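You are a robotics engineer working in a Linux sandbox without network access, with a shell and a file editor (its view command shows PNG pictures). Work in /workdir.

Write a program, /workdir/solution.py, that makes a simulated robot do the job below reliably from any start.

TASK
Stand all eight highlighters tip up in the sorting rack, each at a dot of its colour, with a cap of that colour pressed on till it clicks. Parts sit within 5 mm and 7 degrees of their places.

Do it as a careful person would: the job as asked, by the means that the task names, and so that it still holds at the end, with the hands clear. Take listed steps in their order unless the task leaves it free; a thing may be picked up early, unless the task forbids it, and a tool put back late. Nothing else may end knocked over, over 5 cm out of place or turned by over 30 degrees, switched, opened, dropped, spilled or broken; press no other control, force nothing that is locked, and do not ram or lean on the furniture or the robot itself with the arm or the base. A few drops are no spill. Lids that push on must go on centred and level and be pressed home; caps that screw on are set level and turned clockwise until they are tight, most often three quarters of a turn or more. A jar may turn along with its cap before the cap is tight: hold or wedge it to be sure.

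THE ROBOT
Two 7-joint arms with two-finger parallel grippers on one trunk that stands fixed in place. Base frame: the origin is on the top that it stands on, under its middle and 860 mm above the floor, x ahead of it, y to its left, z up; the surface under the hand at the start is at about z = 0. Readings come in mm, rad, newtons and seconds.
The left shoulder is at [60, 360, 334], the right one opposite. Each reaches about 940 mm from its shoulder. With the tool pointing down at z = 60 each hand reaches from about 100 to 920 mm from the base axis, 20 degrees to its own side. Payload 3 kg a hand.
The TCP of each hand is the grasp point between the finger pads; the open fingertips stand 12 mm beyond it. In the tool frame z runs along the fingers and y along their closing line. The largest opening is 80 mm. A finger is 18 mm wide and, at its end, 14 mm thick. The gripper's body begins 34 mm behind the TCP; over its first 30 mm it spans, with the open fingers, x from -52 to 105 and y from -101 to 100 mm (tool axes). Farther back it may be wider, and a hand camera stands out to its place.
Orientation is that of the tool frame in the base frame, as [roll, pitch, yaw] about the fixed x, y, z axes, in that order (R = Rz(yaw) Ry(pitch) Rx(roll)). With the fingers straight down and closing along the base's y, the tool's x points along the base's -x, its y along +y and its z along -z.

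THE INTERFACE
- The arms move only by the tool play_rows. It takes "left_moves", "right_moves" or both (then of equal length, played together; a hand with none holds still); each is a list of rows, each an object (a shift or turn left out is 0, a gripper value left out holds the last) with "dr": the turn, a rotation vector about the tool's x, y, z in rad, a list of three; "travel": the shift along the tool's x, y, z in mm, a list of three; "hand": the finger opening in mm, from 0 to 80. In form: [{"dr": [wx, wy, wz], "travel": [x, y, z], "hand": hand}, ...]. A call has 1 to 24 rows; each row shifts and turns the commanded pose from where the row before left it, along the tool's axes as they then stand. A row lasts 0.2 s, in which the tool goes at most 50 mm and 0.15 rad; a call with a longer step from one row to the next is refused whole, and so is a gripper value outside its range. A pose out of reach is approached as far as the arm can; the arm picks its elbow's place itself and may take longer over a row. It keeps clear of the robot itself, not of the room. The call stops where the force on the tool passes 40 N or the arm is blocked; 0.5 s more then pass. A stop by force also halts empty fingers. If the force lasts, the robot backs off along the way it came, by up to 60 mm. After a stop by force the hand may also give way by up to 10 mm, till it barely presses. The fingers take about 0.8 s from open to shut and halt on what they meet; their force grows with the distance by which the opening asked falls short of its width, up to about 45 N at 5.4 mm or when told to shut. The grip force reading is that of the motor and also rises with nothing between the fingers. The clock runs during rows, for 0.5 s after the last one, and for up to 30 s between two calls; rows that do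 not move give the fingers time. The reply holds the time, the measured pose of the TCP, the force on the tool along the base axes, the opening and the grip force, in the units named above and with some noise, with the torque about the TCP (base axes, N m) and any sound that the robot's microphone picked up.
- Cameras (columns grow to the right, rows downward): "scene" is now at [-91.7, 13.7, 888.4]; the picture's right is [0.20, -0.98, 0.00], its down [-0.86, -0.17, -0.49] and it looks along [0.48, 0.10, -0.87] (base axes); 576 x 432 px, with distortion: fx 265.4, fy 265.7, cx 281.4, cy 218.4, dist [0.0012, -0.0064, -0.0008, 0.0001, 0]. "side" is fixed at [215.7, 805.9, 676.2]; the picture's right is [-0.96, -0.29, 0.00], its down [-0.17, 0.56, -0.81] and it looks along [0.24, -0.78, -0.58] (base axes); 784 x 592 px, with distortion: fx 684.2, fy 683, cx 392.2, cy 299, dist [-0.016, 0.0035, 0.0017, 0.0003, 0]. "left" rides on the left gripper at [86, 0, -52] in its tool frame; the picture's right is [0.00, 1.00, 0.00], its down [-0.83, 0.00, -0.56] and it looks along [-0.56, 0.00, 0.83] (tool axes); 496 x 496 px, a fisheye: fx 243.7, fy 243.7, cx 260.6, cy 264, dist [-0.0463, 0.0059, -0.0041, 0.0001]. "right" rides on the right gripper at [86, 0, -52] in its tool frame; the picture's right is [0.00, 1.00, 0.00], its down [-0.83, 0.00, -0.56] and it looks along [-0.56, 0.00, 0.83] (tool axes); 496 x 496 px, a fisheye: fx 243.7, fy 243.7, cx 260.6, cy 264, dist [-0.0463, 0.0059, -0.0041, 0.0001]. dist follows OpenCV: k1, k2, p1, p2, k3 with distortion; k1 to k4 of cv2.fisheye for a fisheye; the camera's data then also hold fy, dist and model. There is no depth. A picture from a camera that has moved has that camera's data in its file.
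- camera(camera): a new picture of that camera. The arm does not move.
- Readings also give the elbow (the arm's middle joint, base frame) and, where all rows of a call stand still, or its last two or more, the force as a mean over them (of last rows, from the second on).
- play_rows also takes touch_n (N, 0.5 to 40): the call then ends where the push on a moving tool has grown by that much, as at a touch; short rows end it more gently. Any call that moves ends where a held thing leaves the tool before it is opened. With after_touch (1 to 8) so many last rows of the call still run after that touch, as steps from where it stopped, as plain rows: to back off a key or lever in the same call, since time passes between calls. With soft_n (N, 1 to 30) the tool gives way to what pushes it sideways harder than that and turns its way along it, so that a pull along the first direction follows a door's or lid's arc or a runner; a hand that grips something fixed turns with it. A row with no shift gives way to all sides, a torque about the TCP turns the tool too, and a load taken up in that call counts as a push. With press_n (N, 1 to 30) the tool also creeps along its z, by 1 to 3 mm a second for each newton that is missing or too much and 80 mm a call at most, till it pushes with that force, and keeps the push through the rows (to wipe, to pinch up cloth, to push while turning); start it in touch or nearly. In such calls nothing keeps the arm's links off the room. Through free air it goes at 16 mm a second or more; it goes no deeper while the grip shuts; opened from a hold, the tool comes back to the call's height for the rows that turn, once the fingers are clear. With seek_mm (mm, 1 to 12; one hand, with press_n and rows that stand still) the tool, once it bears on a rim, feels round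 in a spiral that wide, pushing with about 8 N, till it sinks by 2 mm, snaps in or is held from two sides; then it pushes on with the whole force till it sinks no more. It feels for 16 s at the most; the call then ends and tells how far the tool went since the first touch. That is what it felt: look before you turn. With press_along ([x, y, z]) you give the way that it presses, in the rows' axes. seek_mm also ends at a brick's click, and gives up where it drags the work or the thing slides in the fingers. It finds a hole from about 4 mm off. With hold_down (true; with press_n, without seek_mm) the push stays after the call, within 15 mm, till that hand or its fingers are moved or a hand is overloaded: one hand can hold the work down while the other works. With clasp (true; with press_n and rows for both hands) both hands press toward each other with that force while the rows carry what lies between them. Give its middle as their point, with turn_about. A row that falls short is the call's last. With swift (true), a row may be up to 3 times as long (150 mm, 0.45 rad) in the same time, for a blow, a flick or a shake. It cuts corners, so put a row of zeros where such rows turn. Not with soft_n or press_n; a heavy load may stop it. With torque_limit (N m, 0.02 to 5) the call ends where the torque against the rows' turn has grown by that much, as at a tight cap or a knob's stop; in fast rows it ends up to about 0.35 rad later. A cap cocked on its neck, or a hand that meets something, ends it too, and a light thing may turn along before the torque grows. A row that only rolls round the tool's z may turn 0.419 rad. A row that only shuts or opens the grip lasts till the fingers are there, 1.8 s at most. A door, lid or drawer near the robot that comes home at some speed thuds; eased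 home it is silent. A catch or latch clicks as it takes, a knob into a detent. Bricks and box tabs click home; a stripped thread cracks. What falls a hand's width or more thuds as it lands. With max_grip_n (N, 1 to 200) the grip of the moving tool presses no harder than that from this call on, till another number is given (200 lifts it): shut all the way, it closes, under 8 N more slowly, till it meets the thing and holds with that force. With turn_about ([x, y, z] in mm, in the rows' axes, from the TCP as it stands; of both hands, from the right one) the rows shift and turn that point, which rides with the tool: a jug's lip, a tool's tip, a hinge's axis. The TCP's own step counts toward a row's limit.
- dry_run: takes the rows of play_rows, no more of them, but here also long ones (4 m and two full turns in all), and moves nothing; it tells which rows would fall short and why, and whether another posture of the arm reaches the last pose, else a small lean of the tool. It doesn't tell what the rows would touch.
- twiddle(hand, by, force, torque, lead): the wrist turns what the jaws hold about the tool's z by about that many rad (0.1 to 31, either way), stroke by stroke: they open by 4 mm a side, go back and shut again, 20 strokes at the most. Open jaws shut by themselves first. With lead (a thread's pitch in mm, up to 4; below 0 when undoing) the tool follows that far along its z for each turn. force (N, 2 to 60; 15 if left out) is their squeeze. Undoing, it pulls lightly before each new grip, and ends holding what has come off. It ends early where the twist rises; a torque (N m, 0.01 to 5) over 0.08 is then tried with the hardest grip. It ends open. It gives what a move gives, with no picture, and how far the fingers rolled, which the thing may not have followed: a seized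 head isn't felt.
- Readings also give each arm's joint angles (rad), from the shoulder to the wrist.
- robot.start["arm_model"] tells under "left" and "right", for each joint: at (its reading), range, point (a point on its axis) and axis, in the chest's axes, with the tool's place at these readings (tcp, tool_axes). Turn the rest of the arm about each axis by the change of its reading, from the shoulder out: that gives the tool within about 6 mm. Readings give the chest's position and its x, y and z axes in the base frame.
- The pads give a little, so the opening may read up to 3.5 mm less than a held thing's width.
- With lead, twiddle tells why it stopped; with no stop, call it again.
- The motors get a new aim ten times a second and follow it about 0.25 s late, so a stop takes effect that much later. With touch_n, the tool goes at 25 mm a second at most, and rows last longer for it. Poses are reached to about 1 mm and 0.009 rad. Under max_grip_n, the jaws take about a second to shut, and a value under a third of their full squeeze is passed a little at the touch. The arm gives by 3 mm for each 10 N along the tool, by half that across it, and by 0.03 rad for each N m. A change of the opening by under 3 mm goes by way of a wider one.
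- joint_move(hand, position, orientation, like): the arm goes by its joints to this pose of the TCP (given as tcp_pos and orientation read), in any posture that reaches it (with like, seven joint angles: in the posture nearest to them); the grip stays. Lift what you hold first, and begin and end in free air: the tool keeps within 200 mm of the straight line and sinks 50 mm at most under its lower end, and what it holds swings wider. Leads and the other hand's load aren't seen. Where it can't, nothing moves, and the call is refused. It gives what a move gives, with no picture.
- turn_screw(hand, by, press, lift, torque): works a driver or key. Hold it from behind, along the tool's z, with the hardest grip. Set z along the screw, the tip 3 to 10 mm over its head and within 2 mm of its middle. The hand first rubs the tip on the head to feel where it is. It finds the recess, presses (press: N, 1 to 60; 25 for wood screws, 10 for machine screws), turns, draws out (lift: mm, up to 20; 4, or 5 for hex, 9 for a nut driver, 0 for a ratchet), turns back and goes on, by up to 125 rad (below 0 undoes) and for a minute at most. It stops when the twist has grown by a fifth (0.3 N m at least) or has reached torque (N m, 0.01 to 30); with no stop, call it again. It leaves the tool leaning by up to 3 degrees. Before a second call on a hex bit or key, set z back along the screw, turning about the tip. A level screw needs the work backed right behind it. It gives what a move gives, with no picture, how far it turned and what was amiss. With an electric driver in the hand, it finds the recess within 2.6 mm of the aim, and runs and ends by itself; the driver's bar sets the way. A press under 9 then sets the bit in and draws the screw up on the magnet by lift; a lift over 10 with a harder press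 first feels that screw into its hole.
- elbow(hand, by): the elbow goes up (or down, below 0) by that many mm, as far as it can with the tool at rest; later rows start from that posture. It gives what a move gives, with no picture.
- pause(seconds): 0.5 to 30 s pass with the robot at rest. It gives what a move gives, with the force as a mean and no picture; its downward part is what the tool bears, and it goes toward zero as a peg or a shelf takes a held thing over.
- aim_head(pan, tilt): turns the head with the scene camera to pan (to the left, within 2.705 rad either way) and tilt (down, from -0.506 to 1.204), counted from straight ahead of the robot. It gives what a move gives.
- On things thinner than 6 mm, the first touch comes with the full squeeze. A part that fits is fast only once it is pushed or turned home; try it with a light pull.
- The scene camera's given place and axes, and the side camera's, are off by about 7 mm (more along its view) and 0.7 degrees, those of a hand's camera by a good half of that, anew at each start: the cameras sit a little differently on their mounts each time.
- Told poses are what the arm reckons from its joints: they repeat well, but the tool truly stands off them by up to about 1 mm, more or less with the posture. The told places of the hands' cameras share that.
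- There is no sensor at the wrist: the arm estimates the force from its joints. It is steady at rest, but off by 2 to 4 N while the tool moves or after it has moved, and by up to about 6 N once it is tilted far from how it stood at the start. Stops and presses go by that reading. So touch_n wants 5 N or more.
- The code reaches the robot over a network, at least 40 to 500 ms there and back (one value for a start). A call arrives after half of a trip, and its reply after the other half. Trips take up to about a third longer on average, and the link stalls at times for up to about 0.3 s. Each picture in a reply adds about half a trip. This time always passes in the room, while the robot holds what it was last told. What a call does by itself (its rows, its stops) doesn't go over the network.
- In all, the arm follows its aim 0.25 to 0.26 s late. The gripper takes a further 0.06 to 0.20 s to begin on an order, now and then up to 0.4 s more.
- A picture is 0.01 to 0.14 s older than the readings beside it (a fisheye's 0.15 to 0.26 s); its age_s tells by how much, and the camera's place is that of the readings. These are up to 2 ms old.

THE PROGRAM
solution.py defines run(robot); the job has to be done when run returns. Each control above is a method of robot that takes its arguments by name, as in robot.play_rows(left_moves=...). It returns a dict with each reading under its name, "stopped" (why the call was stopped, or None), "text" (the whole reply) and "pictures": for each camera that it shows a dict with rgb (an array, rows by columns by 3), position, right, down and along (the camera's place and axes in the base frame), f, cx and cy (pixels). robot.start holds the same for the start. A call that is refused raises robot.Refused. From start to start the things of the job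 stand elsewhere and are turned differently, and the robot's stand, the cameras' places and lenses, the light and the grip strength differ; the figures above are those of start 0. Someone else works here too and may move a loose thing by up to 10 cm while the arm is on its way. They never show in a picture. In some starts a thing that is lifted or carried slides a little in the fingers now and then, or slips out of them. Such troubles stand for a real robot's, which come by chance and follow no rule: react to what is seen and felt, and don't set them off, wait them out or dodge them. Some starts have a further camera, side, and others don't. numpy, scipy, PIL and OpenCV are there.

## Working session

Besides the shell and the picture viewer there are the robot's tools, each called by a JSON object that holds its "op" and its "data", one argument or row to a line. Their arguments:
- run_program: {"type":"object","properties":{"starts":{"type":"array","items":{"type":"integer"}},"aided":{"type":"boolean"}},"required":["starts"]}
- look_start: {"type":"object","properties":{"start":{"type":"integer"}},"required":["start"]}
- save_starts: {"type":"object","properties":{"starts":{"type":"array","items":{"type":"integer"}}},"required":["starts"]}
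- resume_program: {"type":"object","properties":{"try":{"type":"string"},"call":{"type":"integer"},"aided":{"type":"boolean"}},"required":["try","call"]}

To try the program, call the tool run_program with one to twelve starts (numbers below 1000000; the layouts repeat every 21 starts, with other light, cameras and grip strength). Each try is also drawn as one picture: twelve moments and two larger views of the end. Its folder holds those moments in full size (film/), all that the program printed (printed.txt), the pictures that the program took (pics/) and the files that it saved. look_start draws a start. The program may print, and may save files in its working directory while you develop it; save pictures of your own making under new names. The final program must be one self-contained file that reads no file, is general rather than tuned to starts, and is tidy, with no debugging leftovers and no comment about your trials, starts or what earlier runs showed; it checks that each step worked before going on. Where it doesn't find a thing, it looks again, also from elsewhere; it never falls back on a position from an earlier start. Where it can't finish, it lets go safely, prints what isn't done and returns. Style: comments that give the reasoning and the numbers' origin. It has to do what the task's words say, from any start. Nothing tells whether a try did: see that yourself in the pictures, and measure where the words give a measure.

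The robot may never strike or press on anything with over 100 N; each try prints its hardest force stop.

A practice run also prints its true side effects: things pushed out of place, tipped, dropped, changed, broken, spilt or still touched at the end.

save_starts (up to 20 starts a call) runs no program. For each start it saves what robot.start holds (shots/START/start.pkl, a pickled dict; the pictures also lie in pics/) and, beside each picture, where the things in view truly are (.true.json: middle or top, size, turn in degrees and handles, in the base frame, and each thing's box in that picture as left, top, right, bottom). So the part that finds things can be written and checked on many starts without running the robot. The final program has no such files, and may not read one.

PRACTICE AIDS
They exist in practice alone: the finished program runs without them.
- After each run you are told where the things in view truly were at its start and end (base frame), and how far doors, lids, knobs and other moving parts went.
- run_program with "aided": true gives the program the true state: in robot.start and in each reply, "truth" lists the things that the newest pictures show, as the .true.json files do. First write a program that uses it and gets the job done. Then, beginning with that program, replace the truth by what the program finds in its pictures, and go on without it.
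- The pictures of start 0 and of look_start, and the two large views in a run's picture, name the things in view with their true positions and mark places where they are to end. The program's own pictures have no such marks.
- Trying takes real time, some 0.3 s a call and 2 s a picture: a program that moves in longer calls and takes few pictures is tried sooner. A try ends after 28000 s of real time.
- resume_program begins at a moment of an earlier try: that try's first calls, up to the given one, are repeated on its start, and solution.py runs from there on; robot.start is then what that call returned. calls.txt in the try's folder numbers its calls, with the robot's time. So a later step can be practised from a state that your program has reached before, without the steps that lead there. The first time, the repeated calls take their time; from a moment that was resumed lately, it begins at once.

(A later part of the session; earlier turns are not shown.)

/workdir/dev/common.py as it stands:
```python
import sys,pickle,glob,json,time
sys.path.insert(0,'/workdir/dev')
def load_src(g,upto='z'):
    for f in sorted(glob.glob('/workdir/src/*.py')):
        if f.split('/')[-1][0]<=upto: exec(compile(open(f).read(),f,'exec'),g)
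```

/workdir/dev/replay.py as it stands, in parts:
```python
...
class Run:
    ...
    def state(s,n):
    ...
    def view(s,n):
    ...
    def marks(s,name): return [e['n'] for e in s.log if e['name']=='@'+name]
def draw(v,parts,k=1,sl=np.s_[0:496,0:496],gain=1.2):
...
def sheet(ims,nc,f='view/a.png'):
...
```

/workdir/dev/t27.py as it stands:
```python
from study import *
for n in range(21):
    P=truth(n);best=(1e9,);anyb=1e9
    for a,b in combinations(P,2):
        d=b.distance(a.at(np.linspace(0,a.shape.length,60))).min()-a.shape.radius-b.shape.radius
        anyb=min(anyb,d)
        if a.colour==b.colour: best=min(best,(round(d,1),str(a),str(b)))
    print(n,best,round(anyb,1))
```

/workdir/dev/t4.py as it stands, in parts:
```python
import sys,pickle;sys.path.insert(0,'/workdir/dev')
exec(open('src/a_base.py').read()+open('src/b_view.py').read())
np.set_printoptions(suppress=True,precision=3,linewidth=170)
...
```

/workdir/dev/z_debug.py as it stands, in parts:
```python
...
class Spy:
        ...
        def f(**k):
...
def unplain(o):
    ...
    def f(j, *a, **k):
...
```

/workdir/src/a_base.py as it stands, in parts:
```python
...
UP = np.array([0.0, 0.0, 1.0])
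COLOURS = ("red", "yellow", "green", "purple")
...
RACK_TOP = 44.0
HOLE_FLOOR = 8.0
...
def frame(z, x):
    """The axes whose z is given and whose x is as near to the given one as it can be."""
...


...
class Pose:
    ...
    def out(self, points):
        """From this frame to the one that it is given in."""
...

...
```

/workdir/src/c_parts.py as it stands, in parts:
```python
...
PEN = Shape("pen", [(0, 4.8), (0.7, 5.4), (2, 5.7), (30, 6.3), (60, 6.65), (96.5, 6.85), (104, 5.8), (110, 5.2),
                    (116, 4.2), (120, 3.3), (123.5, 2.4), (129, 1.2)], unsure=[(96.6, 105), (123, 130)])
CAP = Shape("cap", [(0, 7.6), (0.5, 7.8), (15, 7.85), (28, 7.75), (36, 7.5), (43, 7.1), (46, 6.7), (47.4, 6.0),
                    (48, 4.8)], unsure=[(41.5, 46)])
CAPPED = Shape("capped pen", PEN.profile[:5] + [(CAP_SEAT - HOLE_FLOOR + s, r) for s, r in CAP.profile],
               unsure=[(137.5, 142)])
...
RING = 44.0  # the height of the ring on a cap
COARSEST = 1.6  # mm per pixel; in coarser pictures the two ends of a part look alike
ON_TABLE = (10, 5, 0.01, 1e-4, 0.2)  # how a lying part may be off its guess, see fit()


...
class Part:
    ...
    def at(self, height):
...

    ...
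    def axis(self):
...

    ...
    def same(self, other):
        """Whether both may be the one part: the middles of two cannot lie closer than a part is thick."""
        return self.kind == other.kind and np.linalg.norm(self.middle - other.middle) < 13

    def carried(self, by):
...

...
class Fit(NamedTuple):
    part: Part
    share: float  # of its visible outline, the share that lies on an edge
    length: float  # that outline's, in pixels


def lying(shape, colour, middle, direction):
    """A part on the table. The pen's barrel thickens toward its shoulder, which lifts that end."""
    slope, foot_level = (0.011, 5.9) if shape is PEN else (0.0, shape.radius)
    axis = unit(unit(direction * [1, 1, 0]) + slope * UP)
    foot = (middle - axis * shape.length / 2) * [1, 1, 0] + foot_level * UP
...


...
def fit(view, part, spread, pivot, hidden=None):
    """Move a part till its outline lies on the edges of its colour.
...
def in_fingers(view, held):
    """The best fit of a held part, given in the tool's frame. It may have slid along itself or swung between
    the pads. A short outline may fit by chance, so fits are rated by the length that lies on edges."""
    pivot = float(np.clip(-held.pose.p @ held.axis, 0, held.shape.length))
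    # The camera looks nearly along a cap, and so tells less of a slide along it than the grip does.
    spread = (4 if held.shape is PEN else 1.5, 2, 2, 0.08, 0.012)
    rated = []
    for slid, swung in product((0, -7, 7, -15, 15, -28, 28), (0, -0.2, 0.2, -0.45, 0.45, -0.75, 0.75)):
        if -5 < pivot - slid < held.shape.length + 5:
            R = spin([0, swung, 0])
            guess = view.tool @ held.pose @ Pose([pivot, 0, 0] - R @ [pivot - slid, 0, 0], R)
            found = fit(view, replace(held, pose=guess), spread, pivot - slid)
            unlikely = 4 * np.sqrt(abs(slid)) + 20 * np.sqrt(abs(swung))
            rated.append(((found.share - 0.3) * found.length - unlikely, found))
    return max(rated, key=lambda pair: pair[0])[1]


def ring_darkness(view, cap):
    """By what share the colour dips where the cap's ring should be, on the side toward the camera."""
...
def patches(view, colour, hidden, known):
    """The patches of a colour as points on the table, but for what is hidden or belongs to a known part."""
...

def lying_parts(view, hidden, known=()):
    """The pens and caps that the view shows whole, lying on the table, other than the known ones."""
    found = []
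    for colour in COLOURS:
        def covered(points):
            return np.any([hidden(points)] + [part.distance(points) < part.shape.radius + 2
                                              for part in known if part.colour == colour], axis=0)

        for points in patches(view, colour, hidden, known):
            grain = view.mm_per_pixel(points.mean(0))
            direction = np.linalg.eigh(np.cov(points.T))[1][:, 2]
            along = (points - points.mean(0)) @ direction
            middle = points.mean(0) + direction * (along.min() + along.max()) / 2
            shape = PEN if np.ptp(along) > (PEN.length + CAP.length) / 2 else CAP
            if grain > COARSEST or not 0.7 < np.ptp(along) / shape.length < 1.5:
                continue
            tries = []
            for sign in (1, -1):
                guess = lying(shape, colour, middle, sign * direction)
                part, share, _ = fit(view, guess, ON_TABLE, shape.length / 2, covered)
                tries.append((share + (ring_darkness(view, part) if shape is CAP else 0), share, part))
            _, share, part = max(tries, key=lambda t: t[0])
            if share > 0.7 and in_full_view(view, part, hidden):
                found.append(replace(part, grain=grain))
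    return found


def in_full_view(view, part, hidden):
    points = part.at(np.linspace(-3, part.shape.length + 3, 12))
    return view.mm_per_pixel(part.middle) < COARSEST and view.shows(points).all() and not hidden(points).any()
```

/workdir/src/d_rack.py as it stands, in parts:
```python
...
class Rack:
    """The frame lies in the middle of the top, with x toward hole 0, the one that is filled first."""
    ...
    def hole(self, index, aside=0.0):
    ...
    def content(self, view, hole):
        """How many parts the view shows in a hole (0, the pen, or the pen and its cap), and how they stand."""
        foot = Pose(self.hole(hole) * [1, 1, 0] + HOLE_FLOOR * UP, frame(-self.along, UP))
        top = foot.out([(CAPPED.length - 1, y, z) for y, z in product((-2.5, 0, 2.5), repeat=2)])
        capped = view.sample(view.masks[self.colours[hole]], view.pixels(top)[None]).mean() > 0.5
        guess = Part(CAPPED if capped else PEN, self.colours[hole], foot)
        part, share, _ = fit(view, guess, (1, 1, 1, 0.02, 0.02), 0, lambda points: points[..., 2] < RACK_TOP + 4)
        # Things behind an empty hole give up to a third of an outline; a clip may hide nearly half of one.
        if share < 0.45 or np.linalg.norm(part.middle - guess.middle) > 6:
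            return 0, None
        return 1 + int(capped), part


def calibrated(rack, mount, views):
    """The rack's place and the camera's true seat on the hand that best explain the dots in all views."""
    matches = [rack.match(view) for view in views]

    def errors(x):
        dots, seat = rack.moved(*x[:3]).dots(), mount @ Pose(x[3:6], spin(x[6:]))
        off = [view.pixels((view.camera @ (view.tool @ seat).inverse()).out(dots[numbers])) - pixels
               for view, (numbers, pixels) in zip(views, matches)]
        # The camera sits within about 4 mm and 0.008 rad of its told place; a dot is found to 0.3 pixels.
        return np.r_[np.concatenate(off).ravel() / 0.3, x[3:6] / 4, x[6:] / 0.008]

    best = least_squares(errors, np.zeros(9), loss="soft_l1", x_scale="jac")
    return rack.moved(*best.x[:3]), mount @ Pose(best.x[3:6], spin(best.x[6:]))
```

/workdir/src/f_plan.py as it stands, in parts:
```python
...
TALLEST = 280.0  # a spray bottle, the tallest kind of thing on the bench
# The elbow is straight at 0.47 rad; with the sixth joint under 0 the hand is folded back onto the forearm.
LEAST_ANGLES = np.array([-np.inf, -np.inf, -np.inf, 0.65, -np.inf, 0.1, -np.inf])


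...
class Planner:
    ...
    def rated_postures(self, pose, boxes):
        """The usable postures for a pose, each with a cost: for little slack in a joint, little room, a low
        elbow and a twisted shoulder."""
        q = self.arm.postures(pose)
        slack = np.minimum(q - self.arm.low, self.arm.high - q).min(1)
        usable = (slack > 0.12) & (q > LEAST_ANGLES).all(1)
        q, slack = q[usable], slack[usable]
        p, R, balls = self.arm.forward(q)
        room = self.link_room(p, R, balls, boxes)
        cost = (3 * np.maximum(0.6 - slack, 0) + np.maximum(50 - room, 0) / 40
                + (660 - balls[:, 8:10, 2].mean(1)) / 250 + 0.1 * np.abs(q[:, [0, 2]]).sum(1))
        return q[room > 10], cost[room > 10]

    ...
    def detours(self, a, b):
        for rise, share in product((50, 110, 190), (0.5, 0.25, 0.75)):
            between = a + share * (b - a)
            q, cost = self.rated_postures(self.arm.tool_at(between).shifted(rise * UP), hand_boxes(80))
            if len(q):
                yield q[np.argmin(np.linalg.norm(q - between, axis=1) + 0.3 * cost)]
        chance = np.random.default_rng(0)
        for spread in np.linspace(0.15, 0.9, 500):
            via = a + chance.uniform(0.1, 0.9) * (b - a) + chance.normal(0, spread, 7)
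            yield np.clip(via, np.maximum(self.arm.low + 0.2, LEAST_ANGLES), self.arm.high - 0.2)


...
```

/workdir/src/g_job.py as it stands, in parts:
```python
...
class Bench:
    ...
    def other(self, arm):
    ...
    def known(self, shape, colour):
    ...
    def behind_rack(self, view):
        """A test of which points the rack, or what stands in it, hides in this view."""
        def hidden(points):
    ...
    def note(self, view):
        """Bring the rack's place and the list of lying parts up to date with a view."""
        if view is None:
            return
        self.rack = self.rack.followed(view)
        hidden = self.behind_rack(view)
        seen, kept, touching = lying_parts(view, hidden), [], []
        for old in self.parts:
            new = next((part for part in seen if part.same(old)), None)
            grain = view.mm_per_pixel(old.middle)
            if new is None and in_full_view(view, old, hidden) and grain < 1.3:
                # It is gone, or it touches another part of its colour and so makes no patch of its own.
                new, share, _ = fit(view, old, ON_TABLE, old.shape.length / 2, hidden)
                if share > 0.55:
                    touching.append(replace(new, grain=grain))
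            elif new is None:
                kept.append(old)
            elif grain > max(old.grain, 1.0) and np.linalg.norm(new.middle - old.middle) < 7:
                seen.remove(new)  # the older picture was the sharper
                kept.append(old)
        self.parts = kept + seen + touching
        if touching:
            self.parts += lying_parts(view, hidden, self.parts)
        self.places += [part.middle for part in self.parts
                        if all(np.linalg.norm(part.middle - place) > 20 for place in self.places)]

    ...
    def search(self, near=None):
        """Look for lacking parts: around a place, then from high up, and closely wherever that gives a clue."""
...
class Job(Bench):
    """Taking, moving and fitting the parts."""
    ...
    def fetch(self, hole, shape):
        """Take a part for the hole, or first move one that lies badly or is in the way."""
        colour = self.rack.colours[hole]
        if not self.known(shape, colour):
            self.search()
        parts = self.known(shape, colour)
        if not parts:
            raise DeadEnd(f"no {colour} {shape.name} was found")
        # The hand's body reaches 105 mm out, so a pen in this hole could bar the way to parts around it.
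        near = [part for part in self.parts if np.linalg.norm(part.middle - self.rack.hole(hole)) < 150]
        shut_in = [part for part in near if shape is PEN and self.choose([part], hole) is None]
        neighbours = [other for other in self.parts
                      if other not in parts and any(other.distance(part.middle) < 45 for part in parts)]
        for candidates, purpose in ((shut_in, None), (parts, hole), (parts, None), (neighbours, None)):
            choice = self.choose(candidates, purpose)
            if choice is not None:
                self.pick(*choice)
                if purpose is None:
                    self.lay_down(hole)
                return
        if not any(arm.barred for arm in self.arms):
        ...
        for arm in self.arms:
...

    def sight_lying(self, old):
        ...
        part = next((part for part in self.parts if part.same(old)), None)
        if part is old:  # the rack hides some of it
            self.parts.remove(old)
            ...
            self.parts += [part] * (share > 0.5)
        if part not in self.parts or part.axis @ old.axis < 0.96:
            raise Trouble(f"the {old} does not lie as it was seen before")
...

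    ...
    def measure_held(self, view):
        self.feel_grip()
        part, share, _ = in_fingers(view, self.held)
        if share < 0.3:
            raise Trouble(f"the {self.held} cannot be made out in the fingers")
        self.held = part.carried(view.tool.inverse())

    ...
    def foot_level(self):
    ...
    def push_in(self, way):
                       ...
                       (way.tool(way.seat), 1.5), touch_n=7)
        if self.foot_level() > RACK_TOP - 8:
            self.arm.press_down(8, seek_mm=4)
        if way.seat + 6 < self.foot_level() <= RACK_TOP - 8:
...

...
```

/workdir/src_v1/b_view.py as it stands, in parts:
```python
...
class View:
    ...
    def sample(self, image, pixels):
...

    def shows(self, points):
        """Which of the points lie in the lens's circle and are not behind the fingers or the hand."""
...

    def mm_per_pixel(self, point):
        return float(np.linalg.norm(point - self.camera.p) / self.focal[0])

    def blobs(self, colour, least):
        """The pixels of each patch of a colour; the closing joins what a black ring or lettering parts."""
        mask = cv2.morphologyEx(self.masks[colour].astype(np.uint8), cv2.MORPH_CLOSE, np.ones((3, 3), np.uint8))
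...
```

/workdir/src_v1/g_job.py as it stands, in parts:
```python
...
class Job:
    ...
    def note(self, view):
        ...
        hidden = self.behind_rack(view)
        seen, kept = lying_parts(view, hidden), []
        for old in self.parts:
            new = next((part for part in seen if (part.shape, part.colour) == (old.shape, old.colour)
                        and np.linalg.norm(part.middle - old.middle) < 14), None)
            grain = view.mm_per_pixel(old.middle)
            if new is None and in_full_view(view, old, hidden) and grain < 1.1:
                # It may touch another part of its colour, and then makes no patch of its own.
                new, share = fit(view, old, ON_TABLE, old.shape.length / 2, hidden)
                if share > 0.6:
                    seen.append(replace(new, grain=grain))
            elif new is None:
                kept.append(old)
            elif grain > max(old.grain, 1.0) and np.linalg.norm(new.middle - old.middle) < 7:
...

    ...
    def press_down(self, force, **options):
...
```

```bash
cd /workdir && python dev/t27.py; python dev/t22.py 017_start27 017_start32 017_start43 017_start73 015_start13
```

```text
0 (np.float64(25.2), 'green pen', 'green cap') 16.5
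1 (np.float64(23.7), 'green pen', 'green cap') 11.3
2 (np.float64(23.7), 'green pen', 'green cap') 14.9
3 (np.float64(24.9), 'green pen', 'green cap') 5.1
4 (np.float64(22.9), 'green pen', 'green cap') 6.6
5 (np.float64(22.5), 'green pen', 'green cap') 10.0
6 (np.float64(23.1), 'green pen', 'green cap') 5.1
7 (np.float64(24.8), 'green pen', 'green cap') 12.5
8 (np.float64(23.2), 'green pen', 'green cap') 9.5
9 (np.float64(24.0), 'green pen', 'green cap') 8.3
10 (np.float64(24.1), 'green pen', 'green cap') 10.6
11 (np.float64(22.9), 'green pen', 'green cap') 8.3
12 (np.float64(24.5), 'green pen', 'green cap') 4.4
13 (np.float64(23.9), 'green pen', 'green cap') 0.4
14 (np.float64(23.4), 'green pen', 'green cap') 8.3
15 (np.float64(24.2), 'green pen', 'green cap') 14.8
16 (np.float64(23.7), 'green pen', 'green cap') 14.0
17 (np.float64(23.9), 'green pen', 'green cap') 5.1
18 (np.float64(23.7), 'green pen', 'green cap') 4.7
19 (np.float64(23.7), 'green pen', 'green cap') 14.0
20 (np.float64(24.8), 'green pen', 'green cap') 4.8
[-2.86 -1.73 -2.86  0.1  -2.86 -0.58 -3.65] [2.86 1.73 2.86 3.04 2.86 3.12 2.08]
017_start27 440 l pole:60/231 sh:53/162 [-1.01 -0.55  1.41  2.73  1.11  0.79 -2.1 ] [-0.75  0.59  0.81  2.34  1.3   1.05  0.44]
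[-2.86 -1.73 -2.86  0.1  -2.86 -0.58 -3.65] [2.86 1.73 2.86 3.04 2.86 3.12 2.08]
017_start32 378 l hpole:53/387 [-0.29  0.36  1.59  2.62 -0.42  0.72 -2.27] [-0.21  0.37  0.44  2.33  1.7   1.16  0.44]
[-2.86 -1.73 -2.86  0.1  -2.86 -0.58 -3.65] [2.86 1.73 2.86 3.04 2.86 3.12 2.08]
017_start43 325 l  [-1.21  0.65  1.45  2.6  -0.86  1.11  1.23] [-1.46  0.95  1.59  2.87 -1.46  0.97  1.4 ]
017_start43 328 l  [-1.37  0.46  1.45  2.7  -0.93  1.13  0.85] [-1.46  0.95  1.59  2.87 -1.46  0.97  1.4 ]
[-2.86 -1.73 -2.86  0.1  -2.86 -0.58 -3.65] [2.86 1.73 2.86 3.04 2.86 3.12 2.08]
017_start73 392 l sh:59/159 [-1.05 -0.47  1.4   2.71  1.14  0.84 -2.28] [-0.85  0.58  0.95  2.37  1.23  0.89  0.54]
017_start73 427 l  [-0.7  -0.29  0.68  2.36 -0.36  1.61 -2.24] [-1.42  0.85  1.69  2.9  -1.27  1.07 -3.26]
[-2.86 -1.73 -2.86  0.1  -2.86 -0.58 -3.65] [2.86 1.73 2.86 3.04 2.86 3.12 2.08]
015_start13 145 l sh:60/113 q6:69/122 [-0.97 -0.43  1.4   2.73  1.03  0.69 -1.96] [0.41 0.22 0.2  2.67 2.12 1.22 0.2 ]
015_start13 432 r pole:36/36 foot:20/20 oth:15/16 [ 1.1   0.36  0.02  1.94 -0.48  1.37  0.72] [ 1.38  0.73  0.1   1.8  -0.9   1.96 -0.42]
015_start13 435 r pole:36/36 foot:20/20 oth:16/16 [ 0.97  0.36  0.1   1.84 -0.74  1.95 -0.42] [ 1.38  0.73  0.1   1.8  -0.9   1.96 -0.42]
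015_start13 501 l q6:-44/110 [-0.46  0.19  0.92  2.45  2.72 -0.44 -2.67] [-0.63  0.42  0.72  2.37  1.37  1.1   0.49]
015_start13 502 l q6:-44/38 [-0.46  0.19  0.92  2.45  2.72 -0.44 -2.67] [-0.69  0.13  0.98  2.47  1.88  0.38 -0.81]
015_start13 504 l q6:-22/110 [-1.02  0.3   1.41  2.4   2.42 -0.22 -1.96] [-0.63  0.42  0.72  2.37  1.37  1.1   0.49]
015_start13 505 l q6:-22/75 [-1.02  0.3   1.41  2.4   2.42 -0.22 -1.96] [-0.58 -0.14  0.6   2.17  1.1   0.75 -1.  ]
015_start13 506 l q6:-22/62 [-1.02  0.3   1.41  2.4   2.42 -0.22 -1.96] [-1.3  -0.38  1.4   2.35  1.74  0.62 -1.19]
015_start13 507 l q6:-22/58 [-1.02  0.3   1.41  2.4   2.42 -0.22 -1.96] [-0.99 -0.34  1.08  2.33  1.51  0.58 -1.  ]
015_start13 508 l q6:-22/67 [-1.02  0.3   1.41  2.4   2.42 -0.22 -1.96] [-0.8  -0.39  0.84  2.27  1.27  0.67 -0.76]
015_start13 510 l q6:-26/174 [-1.09  0.31  1.49  2.39  2.43 -0.26 -1.97] [0.2  0.78 0.01 1.57 1.05 1.74 0.68]
015_start13 511 l q6:-26/82 [-1.09  0.31  1.49  2.39  2.43 -0.26 -1.97] [-0.33  0.39  0.61  2.    1.76  0.82 -0.52]
pole [12. 14. 15. 15. 25. 26. 29. 29. 29. 30. 30. 30. 32. 32.]
foot [53. 54. 54. 55. 55. 55. 56. 56. 57. 57. 60. 60. 70. 77.]
oth [11. 18. 20. 25. 25. 27. 27. 28. 28. 28. 30. 30. 30. 31.]
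own [111. 122. 124. 125. 127. 127. 137. 139. 139. 140. 146. 147. 156. 163.]
sh [33. 35. 45. 49. 53. 53. 54. 55. 57. 59. 60. 62. 63. 67.]
hsh [ 81.  93. 104. 119. 130. 132. 134. 144. 145. 146. 150. 155. 155. 158.]
hfoot [45. 45. 46. 46. 48. 49. 49. 50. 50. 50. 52. 53. 53. 55.]
hpole [20. 25. 31. 31. 33. 40. 41. 44. 44. 45. 53. 55. 56. 56.]
hoth [21. 25. 25. 26. 27. 28. 29. 33. 33. 33. 35. 38. 38. 39.]
fore [43. 43. 47. 48. 50. 51. 51. 51. 56. 57. 58. 60. 60. 61.]
q6 [-57. -44. -32. -26.  18.  18.  20.  21.  21.  21.  21.  21.  21.  22.]
```

```bash
cd /workdir && cp -r src src_v2 && python - <<'EOF'
import re
def sub(path, old, new, count=1):
    s=open(path).read()
    assert s.count(old)>=1, (path, old)
    assert count!=1 or s.count(old)==1, (path, old, s.count(old))
    open(path,'w').write(s.replace(old,new))

# --- view
sub('src/b_view.py','''    def mm_per_pixel(self, point):
        return float(np.linalg.norm(point - self.camera.p) / self.focal[0])
''','''    def mm_per_pixel(self, point):
        """On a level surface at the point; a slanting view makes it coarser."""
        distance, height = np.linalg.norm(self.camera.p - point), max(self.camera.p[2] - point[2], 1)
        return float(distance / self.focal[0] * np.sqrt(distance / height))
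''')

# --- parts
sub('src/c_parts.py','COARSEST = 1.6 ','COARSEST = 1.7 ')
sub('src/c_parts.py','''ON_TABLE = (10, 5, 0.01, 1e-4, 0.2)  # how a lying part may be off its guess, see fit()
''','')
sub('src/c_parts.py','''        """Whether both may be the one part: the middles of two cannot lie closer than a part is thick."""
        return self.kind == other.kind and np.linalg.norm(self.middle - other.middle) < 13
''','''        """Whether both have to be the one part, because two could not lie within each other like that."""
        return self.kind == other.kind and self.distance(other.middle) < 11
''')
sub('src/c_parts.py','''    length: float  # that outline's, in pixels
''','''    length: float  # that outline's, in pixels

    @property
    def worth(self):
        """The length that lies on edges, beyond the share that would by chance."""
        return (self.share - 0.3) * self.length
''')
sub('src/c_parts.py','''    """The best fit of a held part, given in the tool's frame. It may have slid along itself or swung between
    the pads. A short outline may fit by chance, so fits are rated by the length that lies on edges."""
''','''    """The best fit of a held part, given in the tool's frame. It may have slid or swung between the pads."""
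''')
sub('src/c_parts.py','''rated.append(((found.share - 0.3) * found.length - unlikely, found))''','''rated.append((found.worth - unlikely, found))''')
s=open('src/c_parts.py').read()
a=s.index('def lying_parts(');b=s.index('def in_full_view')
s=s[:a]+'''def fit_lying(view, guess, hidden):
    """The fit of a part on the table, tried both ways round. A pen's outline tells its ends, a cap's ring does."""
    tries = []
    for sign in (1, -1):
        part = lying(*guess.kind, guess.middle, sign * guess.axis)
        part, share, length = fit(view, part, (10, 5, 0.01, 1e-4, 0.2), part.shape.length / 2, hidden)
        rating = share + (ring_darkness(view, part) if part.shape is CAP else 0)
        tries.append((rating, Fit(replace(part, grain=view.mm_per_pixel(part.middle)), share, length)))
    return max(tries, key=lambda pair: pair[0])[1]


def beside(hidden, known, colour):
    """Extends a test for hidden points to those by known parts of the colour, where another shows no edge."""
    def covered(points):
        return np.any([hidden(points)] + [part.distance(points) < part.shape.radius + 2
                                          for part in known if part.colour == colour], axis=0)
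    return covered


def lying_parts(view, hidden, known=()):
    """The pens and caps that the view shows whole, lying on the table, other than the known ones."""
    found = []
    for colour in COLOURS:
        for points in patches(view, colour, hidden, known):
            direction = np.linalg.eigh(np.cov(points.T))[1][:, 2]
            along = (points - points.mean(0)) @ direction
            middle = points.mean(0) + direction * (along.min() + along.max()) / 2
            shape = PEN if np.ptp(along) > (PEN.length + CAP.length) / 2 else CAP
            if view.mm_per_pixel(middle) < COARSEST and 0.7 < np.ptp(along) / shape.length < 1.5:
                part, share, _ = fit_lying(view, lying(shape, colour, middle, direction), beside(hidden, known, colour))
                if share > 0.7 and in_full_view(view, part, hidden) and not any(part.same(old) for old in known):
                    found.append(part)
    return found


'''+s[b:]+'''

def coloured(view, part):
    """Whether the view has the part's colour along most of its axis."""
    pixels = view.pixels(part.at(np.linspace(4, part.shape.length - 4, 16)))
    return view.sample(view.masks[part.colour], pixels[None]).mean() > 0.5
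'''
open('src/c_parts.py','w').write(s)

# --- rack
s=open('src/d_rack.py').read()
a=s.index('        top = foot.out(');b=s.index('\n\ndef calibrated')
s=s[:a]+'''        best, most = (0, None), 0
        for count, shape in ((1, PEN), (2, CAPPED)):
            guess = Part(shape, self.colours[hole], foot)
            found = fit(view, guess, (1, 1, 1, 0.02, 0.02), 0, lambda points: points[..., 2] < RACK_TOP + 4)
            # Things behind an empty hole give up to a third of an outline; a clip may hide nearly half of one.
            if found.share > 0.45 and found.worth > most and np.linalg.norm(found.part.middle - guess.middle) < 6:
                best, most = (count, found.part), found.worth
        return best
'''+s[b:]
open('src/d_rack.py','w').write(s)

# --- plan
sub('src/f_plan.py','''# The elbow is straight at 0.47 rad; with the sixth joint under 0 the hand is folded back onto the forearm.
LEAST_ANGLES = np.array([-np.inf, -np.inf, -np.inf, 0.65, -np.inf, 0.1, -np.inf])
''','''# The elbow is straight at 0.47 rad, and beyond 2.8 the robot finds the forearm too close to the upper arm.
# With the sixth joint under 0 the hand is folded back onto the forearm.
LEAST_ANGLES = np.array([-np.inf, -np.inf, -np.inf, 0.65, -np.inf, 0.1, -np.inf])
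MOST_ANGLES = np.array([np.inf, np.inf, np.inf, 2.8, np.inf, np.inf, np.inf])
''')
sub('src/f_plan.py','''usable = (slack > 0.12) & (q > LEAST_ANGLES).all(1)''','''usable = (slack > 0.12) & ((q > LEAST_ANGLES) & (q < MOST_ANGLES)).all(1)''')
sub('src/f_plan.py','''            yield np.clip(via, np.maximum(self.arm.low + 0.2, LEAST_ANGLES), self.arm.high - 0.2)''','''            yield via.clip(self.arm.low + 0.2, self.arm.high - 0.2).clip(LEAST_ANGLES, MOST_ANGLES)''')

# --- job
s=open('src/g_job.py').read()
a=s.index('        seen, kept, touching = lying_parts');b=s.index('        self.places += [part.middle')
s=s[:a]+'''        seen, kept = lying_parts(view, hidden), []
        for old in self.parts:
            new = next((part for part in seen if part.same(old)), None)
            if new is None:
                if coloured(view, old) or not in_full_view(view, old, hidden):
                    kept.append(old)
            elif new.grain > max(old.grain, 1.0) and np.linalg.norm(new.middle - old.middle) < 7:
                seen.remove(new)  # the older picture was the sharper
                kept.append(old)
        # A part that touches another of its colour makes a patch of its own once the known one is left out.
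        self.parts = kept + seen + lying_parts(view, hidden, kept + seen)
'''+s[b:]
a=s.index('        if part is old:  # the rack hides');b=s.index('        if part not in self.parts or')
s=s[:a]+'''        if part is old:  # the rack or a neighbour hides some of its outline
            self.parts.remove(old)
            part, share, _ = fit_lying(view, old, beside(self.behind_rack(view), self.parts, old.colour))
            self.parts += [part] * int(share > 0.45)
'''+s[b:]
open('src/g_job.py','w').write(s)
sub('src/g_job.py','''        if not self.known(shape, colour):
            self.search()
        parts''','''        self.search()  # a part whose place is not known could be in the way
        parts''')
sub('src/g_job.py','''        part, share, _ = in_fingers(view, self.held)
        if share < 0.3:''','''        part, share, _ = in_fingers(view, self.held)
        # Half of a pen's outline fits even if it is the wrong way round; half of a cap's may be lost to its clip.
        if share < (0.58 if part.shape is PEN else 0.3):''')
sub('src/g_job.py','''        if self.foot_level() > RACK_TOP - 8:
            self.arm.press_down(8, seek_mm=4)''','''        if abs(self.foot_level() - RACK_TOP) < 8:
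            self.arm.press_down(8, seek_mm=4)''')
EOF
cat > dev/t28.py <<'EOF'
from replay import *
# Rack.content on all logged sight_hole / inspect views
import collections
bad=0;tot=0;W=collections.defaultdict(list)
for name in sys.argv[1:]:
    R=Run(name);cams=[e['n'] for e in R.cams]
    for e in R.log:
        if e['name']=='@sight_hole':
            n=max(c for c in cams if c<=e['n']);v=R.view(n);st={k:unplain(x) for k,x in e['state'].items() if k in('rack','done')};h=e['args'][0]
            todo=[h]
        else: continue
        for h in todo:
            c,p=st['rack'].content(v,h);tot+=1
            foot = Pose(st['rack'].hole(h) * [1, 1, 0] + HOLE_FLOOR * UP, frame(-st['rack'].along, UP))
            fs=[fit(v,Part(s,st['rack'].colours[h],foot),(1,1,1,.02,.02),0,lambda q:q[...,2]<48) for s in(PEN,CAPPED)]
            W[st['done'][h]].append([f.share for f in fs]+[f.worth for f in fs])
            if c!=st['done'][h]: bad+=1;print(name,n,h,'want',st['done'][h],'got',c,np.round(W[st['done'][h]][-1],2))
    n0=R.marks('inspect')[-1] if R.marks('inspect') else None
    if n0:
        for n in [c for c in cams if c>n0]:
            v=R.view(n);rack=R.state(n)['rack'];print(name,n,'inspect',[rack.content(v,h)[0] for h in range(8)])
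print(bad,tot)
for k,w in W.items():
    w=np.array(w);print(k,len(w),'min',w.min(0),'max',w.max(0),'diff pen-capped',(w[:,2]-w[:,3]).min(),(w[:,2]-w[:,3]).max())
EOF
python dev/t28.py 017_start27 017_start32 017_start43 017_start73 015_start13
```

```text
017_start27 473 inspect [1, 2, 2, 2, 2, 2, 2, 2]
017_start32 470 inspect [2, 2, 2, 2, 2, 2, 2, 2]
017_start32 473 inspect [2, 2, 2, 2, 2, 2, 2, 2]
017_start73 473 inspect [2, 2, 2, 2, 2, 2, 2, 2]
015_start13 524 inspect [2, 2, 2, 2, 2, 2, 2, 2]
0 153
0 39 min [  0.     0.    -2.87 -24.24] max [0.38 0.33 9.91 5.37] diff pen-capped -3.4715550814756355 27.024496264466865
1 77 min [  0.59   0.21  24.99 -13.74] max [ 1.    0.61 82.39 50.48] diff pen-capped 6.363962830555572 81.83053453549391
2 37 min [ 0.44  0.68 14.07 53.85] max [ 0.74  1.   44.85 97.87] diff pen-capped -59.14647287537353 -12.872257256121557
```

```bash
cd /workdir && cat > dev/t29.py <<'EOF'
from replay import *
ims=[]
for name,n,holes in (('017_start27',473,(0,1)),('017_start32',473,(0,7))):
  R=Run(name);v=R.view(n);rack=R.state(n)['rack']
  for h in holes:
    foot = Pose(rack.hole(h) * [1, 1, 0] + HOLE_FLOOR * UP, frame(-rack.along, UP))
    for s in(PEN,CAPPED):
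        f=fit(v,Part(s,rack.colours[h],foot),(1,1,1,.02,.02),0,lambda q:q[...,2]<48);print(name,h,s.name,np.round([f.share,f.length,f.worth],2),f.part.middle-Part(s,'',foot).middle)
        c=v.pixels(foot.out([100,0,0])).astype(int).clip(60,435);sl=np.s_[c[1]-60:c[1]+60,c[0]-60:c[0]+60]
        ims.append(draw(v,[f.part],3,sl)[0])
sheet(ims,4)
EOF
python dev/t29.py
```

```text
017_start27 0 pen [  0.72 108.56  46.14] [ 2.22 -1.16  0.76]
017_start27 0 capped pen [  0.58 156.41  44.05] [ 1.56 -0.74 -0.4 ]
017_start27 1 pen [  0.63 111.45  37.24] [ 1.83 -1.38  0.78]
017_start27 1 capped pen [  0.8  154.24  77.44] [ 1.07 -0.89 -0.5 ]
017_start32 0 pen [ 0.63 94.4  31.43] [ 1.41 -2.05  0.63]
017_start32 0 capped pen [  0.84 132.52  71.84] [ 1.53  0.94 -1.04]
017_start32 7 pen [ 0.61 95.89 29.97] [-2.27  0.69  0.67]
017_start32 7 capped pen [  0.86 137.94  76.65] [-0.86  0.56 -0.42]
```

View /workdir/view/a.png

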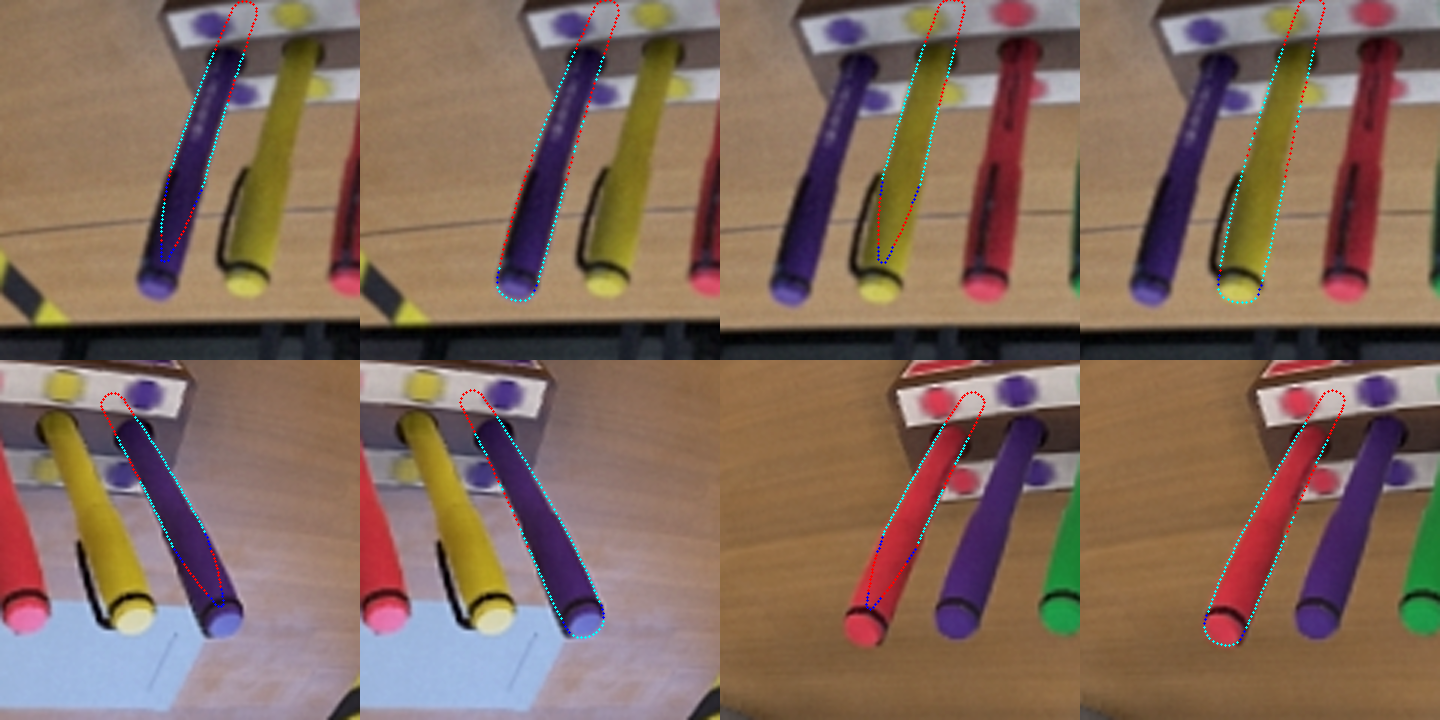

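```bash
cd /workdir && python - <<'EOF'
s=open('src/d_rack.py').read()
a=s.index('        best, most = (0, None), 0');b=s.index('\n\ndef calibrated')
s=s[:a]+'''        # A clip's edge may pass for the neck of a bare pen, so the colour beyond the nib has a say too.
        beyond = foot.out(list(product((PEN.length + 4, PEN.length + 8, CAPPED.length - 2), (-3, 3), (-3, 3))))
        say = 60 * (view.share_of(self.colours[hole], beyond) - 0.4)
        rated = [(-np.inf, 0, None)]
        for count, shape, bonus in ((1, PEN, 0), (2, CAPPED, say)):
            guess = Part(shape, self.colours[hole], foot)
            found = fit(view, guess, (1, 1, 1, 0.02, 0.02), 0, lambda points: points[..., 2] < RACK_TOP + 4)
            # Things behind an empty hole give up to a third of an outline; a clip may hide nearly half of one.
            if found.share > 0.45 and np.linalg.norm(found.part.middle - guess.middle) < 6:
                rated.append((found.worth + bonus, count, found.part))
        return max(rated, key=lambda option: option[0])[1:]
'''+s[b:]
open('src/d_rack.py','w').write(s)
s=open('src/b_view.py').read()
s=s.replace('''    def shows(self, points):''','''    def share_of(self, colour, points):
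        """At what share of the points the picture has the colour."""
        return float(self.sample(self.masks[colour], self.pixels(points)[None]).mean())

    def shows(self, points):''')
open('src/b_view.py','w').write(s)
s=open('src/c_parts.py').read()
s=s[:s.index('\n\ndef coloured')]
open('src/c_parts.py','w').write(s)
s=open('src/g_job.py').read()
s=s.replace('''                if coloured(view, old) or not in_full_view(view, old, hidden):
''','''                there = view.share_of(old.colour, old.at(np.linspace(4, old.shape.length - 4, 16))) > 0.5
                if there or not in_full_view(view, old, hidden):
''')
open('src/g_job.py','w').write(s)
s=open('dev/t28.py').read()
s=s.replace("+[f.worth for f in fs])","+[f.worth for f in fs]+[v.share_of(st['rack'].colours[h],foot.out(list(product((PEN.length + 4, PEN.length + 8, CAPPED.length - 2), (-3, 3), (-3, 3)))))])")
s=s.replace("(w[:,2]-w[:,3]).min(),(w[:,2]-w[:,3]).max())","np.sort(w[:,2]-w[:,3]-60*(w[:,4]-.4))[[0,1,-2,-1]])")
open('dev/t28.py','w').write(s)
EOF
tail -5 src/c_parts.py; python dev/t28.py 017_start27 017_start32 017_start43 017_start73 015_start13
```

```text
def in_full_view(view, part, hidden):
    points = part.at(np.linspace(-3, part.shape.length + 3, 12))
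    return view.mm_per_pixel(part.middle) < COARSEST and view.shows(points).all() and not hidden(points).any()
017_start27 473 inspect [2, 2, 2, 2, 2, 2, 2, 2]
017_start32 470 inspect [2, 2, 2, 2, 2, 2, 2, 2]
017_start32 473 inspect [2, 2, 2, 2, 2, 2, 2, 2]
017_start73 473 inspect [2, 2, 2, 2, 2, 2, 2, 2]
015_start13 524 inspect [2, 2, 2, 2, 2, 2, 2, 2]
0 153
0 39 min [  0.     0.    -2.87 -24.24   0.  ] max [0.38 0.33 9.91 5.37 0.  ] diff pen-capped [20.53 21.02 48.66 51.02]
1 77 min [  0.59   0.21  24.99 -13.74   0.  ] max [ 1.    0.61 82.39 50.48  0.05] diff pen-capped [ 29.04  30.36 103.58 105.83]
2 37 min [ 0.44  0.68 14.07 53.85  0.75] max [ 0.74  1.   44.85 97.87  1.  ] diff pen-capped [-95.15 -92.05 -56.62 -48.87]
```

```bash
cd /workdir && cat > dev/t30.py <<'EOF'
from replay import *
def audit(name):
    R=Run(name);cams=[e['n'] for e in R.cams];st0=dict(R.log[0]['reply']);st0['pictures']=st0['pics']
    class M: start=st0;Refused=Exception
    j=Job(M);parts=[];t0=time.time();worst=0;k=0
    for e in R.log:
        if e['name']=='@note' and e['n'] in cams:
            v=R.view(e['n']);st={a:unplain(x) for a,x in e['state'].items() if a in('rack','done','parts','places')}
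            j.rack,j.done,j.places=st['rack'],st['done'],list(st['places'])
            # carry my own list on, but drop those that the logged run had picked up
            if not v.truth: continue
            T=[t for t in v.truth if t['centre'][2]<25]
            j.parts=[p for p in parts if not any(p.same(g) for g in gone)] if parts else [];gone=[]
            j.note(v);parts=list(j.parts);k+=1
            for p in parts:
                c=[np.array(t['centre']) for t in v.truth if ('cap' in t['name'])==(p.shape is CAP) and t['centre'][2]<25]
                d=min([np.linalg.norm(x-p.middle) for x in c]+[99])
                if d>5 and in_full_view(v,p,j.behind_rack(v)): print(name,e['n'],'off',p,np.round(p.middle),round(d,1),round(p.grain,2))
            want=16-sum(st['done'])
            if len(parts)!=want: print(name,e['n'],'count',len(parts),'want',want,'logged',len(st['parts']))
        if e['name']=='@measure_held':
            h=unplain(e['state']['held']);T=R.view(max(c for c in cams if c<=e['n'])).tool;w=h.carried(T)
            gone=[p for p in parts if p.kind==w.kind and np.linalg.norm((p.middle-w.middle)[:2])<20 and abs(w.axis[2])<.8]
            parts=[p for p in parts if p not in gone]
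        elif 'gone' not in dir(): gone=[]
    print(name,k,'notes',f'{time.time()-t0:.0f}s')
for n in sys.argv[1:]: audit(n)
EOF
python dev/t30.py 017_start27 017_start32 017_start43 017_start73 015_start13 2>&1 | head -120
```

```text
017_start27 49 off green cap [438. 342.   8.] 5.1 1.49
017_start27 49 count 15 want 16 logged 0
017_start27 55 count 15 want 16 logged 16
017_start27 76 count 14 want 15 logged 15
017_start27 96 count 13 want 14 logged 14
017_start27 116 count 12 want 13 logged 14
017_start27 129 count 12 want 13 logged 13
017_start27 133 count 12 want 13 logged 13
017_start27 152 count 11 want 12 logged 12
017_start27 173 count 10 want 11 logged 11
017_start27 187 count 10 want 11 logged 11
017_start27 27 notes 4s
017_start32 45 count 13 want 16 logged 0
017_start32 48 count 15 want 16 logged 14
017_start32 55 count 15 want 16 logged 16
017_start32 76 count 14 want 15 logged 15
017_start32 24 notes 4s
017_start43 48 count 15 want 16 logged 0
017_start43 291 off green cap [352. 191.   8.] 7.0 0.75
017_start43 294 off green cap [352. 191.   8.] 7.0 0.75
017_start43 300 off green cap [352. 191.   8.] 7.0 0.75
017_start43 306 off green cap [352. 191.   8.] 7.0 0.75
017_start43 312 off green cap [352. 191.   8.] 7.0 0.75
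017_start43 334 off green cap [352. 191.   8.] 7.0 0.75
017_start43 340 off green cap [352. 191.   8.] 7.0 0.75
017_start43 346 off green cap [352. 191.   8.] 7.0 0.75
017_start43 359 off green cap [352. 191.   8.] 7.0 0.75
017_start43 373 off green cap [352. 191.   8.] 6.3 0.75
017_start43 373 off green pen [353. 189.   7.] 15.5 0.78
017_start43 378 off green cap [352. 191.   8.] 6.3 0.75
017_start43 378 off green pen [353. 189.   7.] 15.5 0.78
017_start43 382 off green cap [352. 191.   8.] 6.3 0.75
017_start43 382 off green pen [353. 189.   7.] 15.5 0.78
017_start43 388 off green cap [352. 191.   8.] 6.3 0.75
017_start43 388 off green pen [353. 189.   7.] 15.5 0.78
017_start43 394 off green cap [352. 191.   8.] 6.3 0.75
017_start43 394 off green pen [353. 198.   7.] 17.5 1.1
017_start43 410 off green cap [352. 191.   8.] 6.3 0.75
017_start43 410 off green pen [365. 187.   7.] 19.0 0.94
017_start43 414 off green cap [352. 191.   8.] 6.3 0.75
017_start43 414 off green pen [352. 189.   7.] 15.5 1.05
017_start43 420 off green cap [352. 191.   8.] 6.3 0.75
017_start43 420 off green pen [352. 191.   7.] 15.6 1.04
017_start43 426 off green cap [352. 191.   8.] 6.3 0.75
017_start43 426 off green pen [352. 198.   7.] 17.6 1.11
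017_start43 442 off green cap [352. 191.   8.] 6.3 0.75
017_start43 442 off green pen [365. 187.   7.] 19.0 0.94
017_start43 446 off green cap [352. 191.   8.] 6.3 0.75
017_start43 446 off green pen [352. 189.   7.] 15.6 1.05
017_start43 452 off green cap [352. 191.   8.] 6.3 0.75
017_start43 452 off green pen [352. 190.   7.] 15.6 1.04
017_start43 458 off green cap [352. 191.   8.] 6.3 0.75
017_start43 458 off green pen [352. 198.   7.] 17.4 1.11
017_start43 474 off green cap [352. 191.   8.] 6.3 0.75
017_start43 474 off green pen [365. 187.   7.] 19.2 0.94
017_start43 478 off green cap [352. 191.   8.] 6.3 0.75
017_start43 478 off green pen [352. 189.   7.] 15.5 1.04
017_start43 484 off green cap [352. 191.   8.] 6.3 0.75
017_start43 484 off green pen [352. 190.   7.] 15.6 1.04
017_start43 490 off green cap [352. 191.   8.] 6.3 0.75
017_start43 490 off green pen [353. 198.   7.] 17.4 1.1
017_start43 506 off green cap [352. 191.   8.] 6.3 0.75
017_start43 506 off green pen [365. 187.   7.] 19.3 0.94
017_start43 510 off green cap [352. 191.   8.] 6.3 0.75
017_start43 510 off green pen [352. 189.   7.] 15.6 1.05
017_start43 516 off green cap [352. 191.   8.] 6.3 0.75
017_start43 516 off green pen [352. 191.   7.] 15.6 1.04
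017_start43 522 off green cap [352. 191.   8.] 6.3 0.75
017_start43 522 off green pen [352. 198.   7.] 17.4 1.1
017_start43 538 off green cap [352. 191.   8.] 6.3 0.75
017_start43 538 off green pen [365. 187.   7.] 19.2 0.94
017_start43 542 off green cap [352. 191.   8.] 6.3 0.75
017_start43 542 off green pen [352. 189.   7.] 15.5 1.05
017_start43 548 off green cap [352. 191.   8.] 6.3 0.75
017_start43 548 off green pen [352. 190.   7.] 15.6 1.04
017_start43 554 off green cap [352. 191.   8.] 6.3 0.75
017_start43 554 off green pen [353. 198.   7.] 17.4 1.11
017_start43 570 off green cap [352. 191.   8.] 6.3 0.75
017_start43 570 off green pen [365. 187.   7.] 19.2 0.94
017_start43 574 off green cap [352. 191.   8.] 6.3 0.75
017_start43 574 off green pen [352. 189.   7.] 15.5 1.05
017_start43 580 off green cap [352. 191.   8.] 6.3 0.75
017_start43 580 off green pen [352. 190.   7.] 15.6 1.04
017_start43 586 off green cap [352. 191.   8.] 6.3 0.75
017_start43 586 off green pen [352. 198.   7.] 17.4 1.1
017_start43 602 off green cap [352. 191.   8.] 6.3 0.75
017_start43 602 off green pen [365. 187.   7.] 19.3 0.94
017_start43 606 off green cap [352. 191.   8.] 6.3 0.75
017_start43 606 off green pen [352. 189.   7.] 15.5 1.05
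017_start43 612 off green cap [352. 191.   8.] 6.3 0.75
017_start43 612 off green pen [352. 190.   7.] 15.5 1.04
017_start43 618 off green cap [352. 191.   8.] 6.3 0.75
017_start43 618 off green pen [352. 198.   7.] 17.6 1.1
017_start43 634 off green cap [352. 191.   8.] 6.3 0.75
017_start43 634 off green pen [365. 187.   7.] 19.1 0.94
017_start43 638 off green cap [352. 191.   8.] 6.3 0.75
017_start43 638 off green pen [352. 189.   7.] 15.5 1.05
017_start43 644 off green cap [352. 191.   8.] 6.3 0.75
017_start43 644 off green pen [352. 191.   7.] 15.5 1.04
017_start43 650 off green cap [352. 191.   8.] 6.3 0.75
017_start43 650 off green pen [352. 198.   7.] 17.4 1.1
017_start43 666 off green cap [352. 191.   8.] 6.3 0.75
017_start43 666 off green pen [365. 187.   7.] 19.4 0.94
017_start43 670 off green cap [352. 191.   8.] 6.3 0.75
017_start43 670 off green pen [352. 189.   7.] 15.5 1.04
017_start43 676 off green cap [352. 191.   8.] 6.3 0.75
017_start43 676 off green pen [352. 190.   7.] 15.5 1.04
017_start43 682 off green cap [352. 191.   8.] 6.3 0.75
017_start43 682 off green pen [353. 198.   7.] 17.4 1.1
017_start43 698 off green cap [352. 191.   8.] 6.3 0.75
017_start43 698 off green pen [365. 187.   7.] 19.1 0.94
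017_start43 702 off green cap [352. 191.   8.] 6.3 0.75
017_start43 702 off green pen [352. 189.   7.] 15.5 1.04
017_start43 708 off green cap [352. 191.   8.] 6.3 0.75
017_start43 708 off green pen [352. 190.   7.] 15.6 1.04
017_start43 714 off green cap [352. 191.   8.] 6.3 0.75
017_start43 714 off green pen [353. 198.   7.] 17.5 1.11
017_start43 730 off green cap [352. 191.   8.] 6.3 0.75
017_start43 730 off green pen [365. 187.   7.] 19.4 0.94
017_start43 734 off green cap [352. 191.   8.] 6.3 0.75
```

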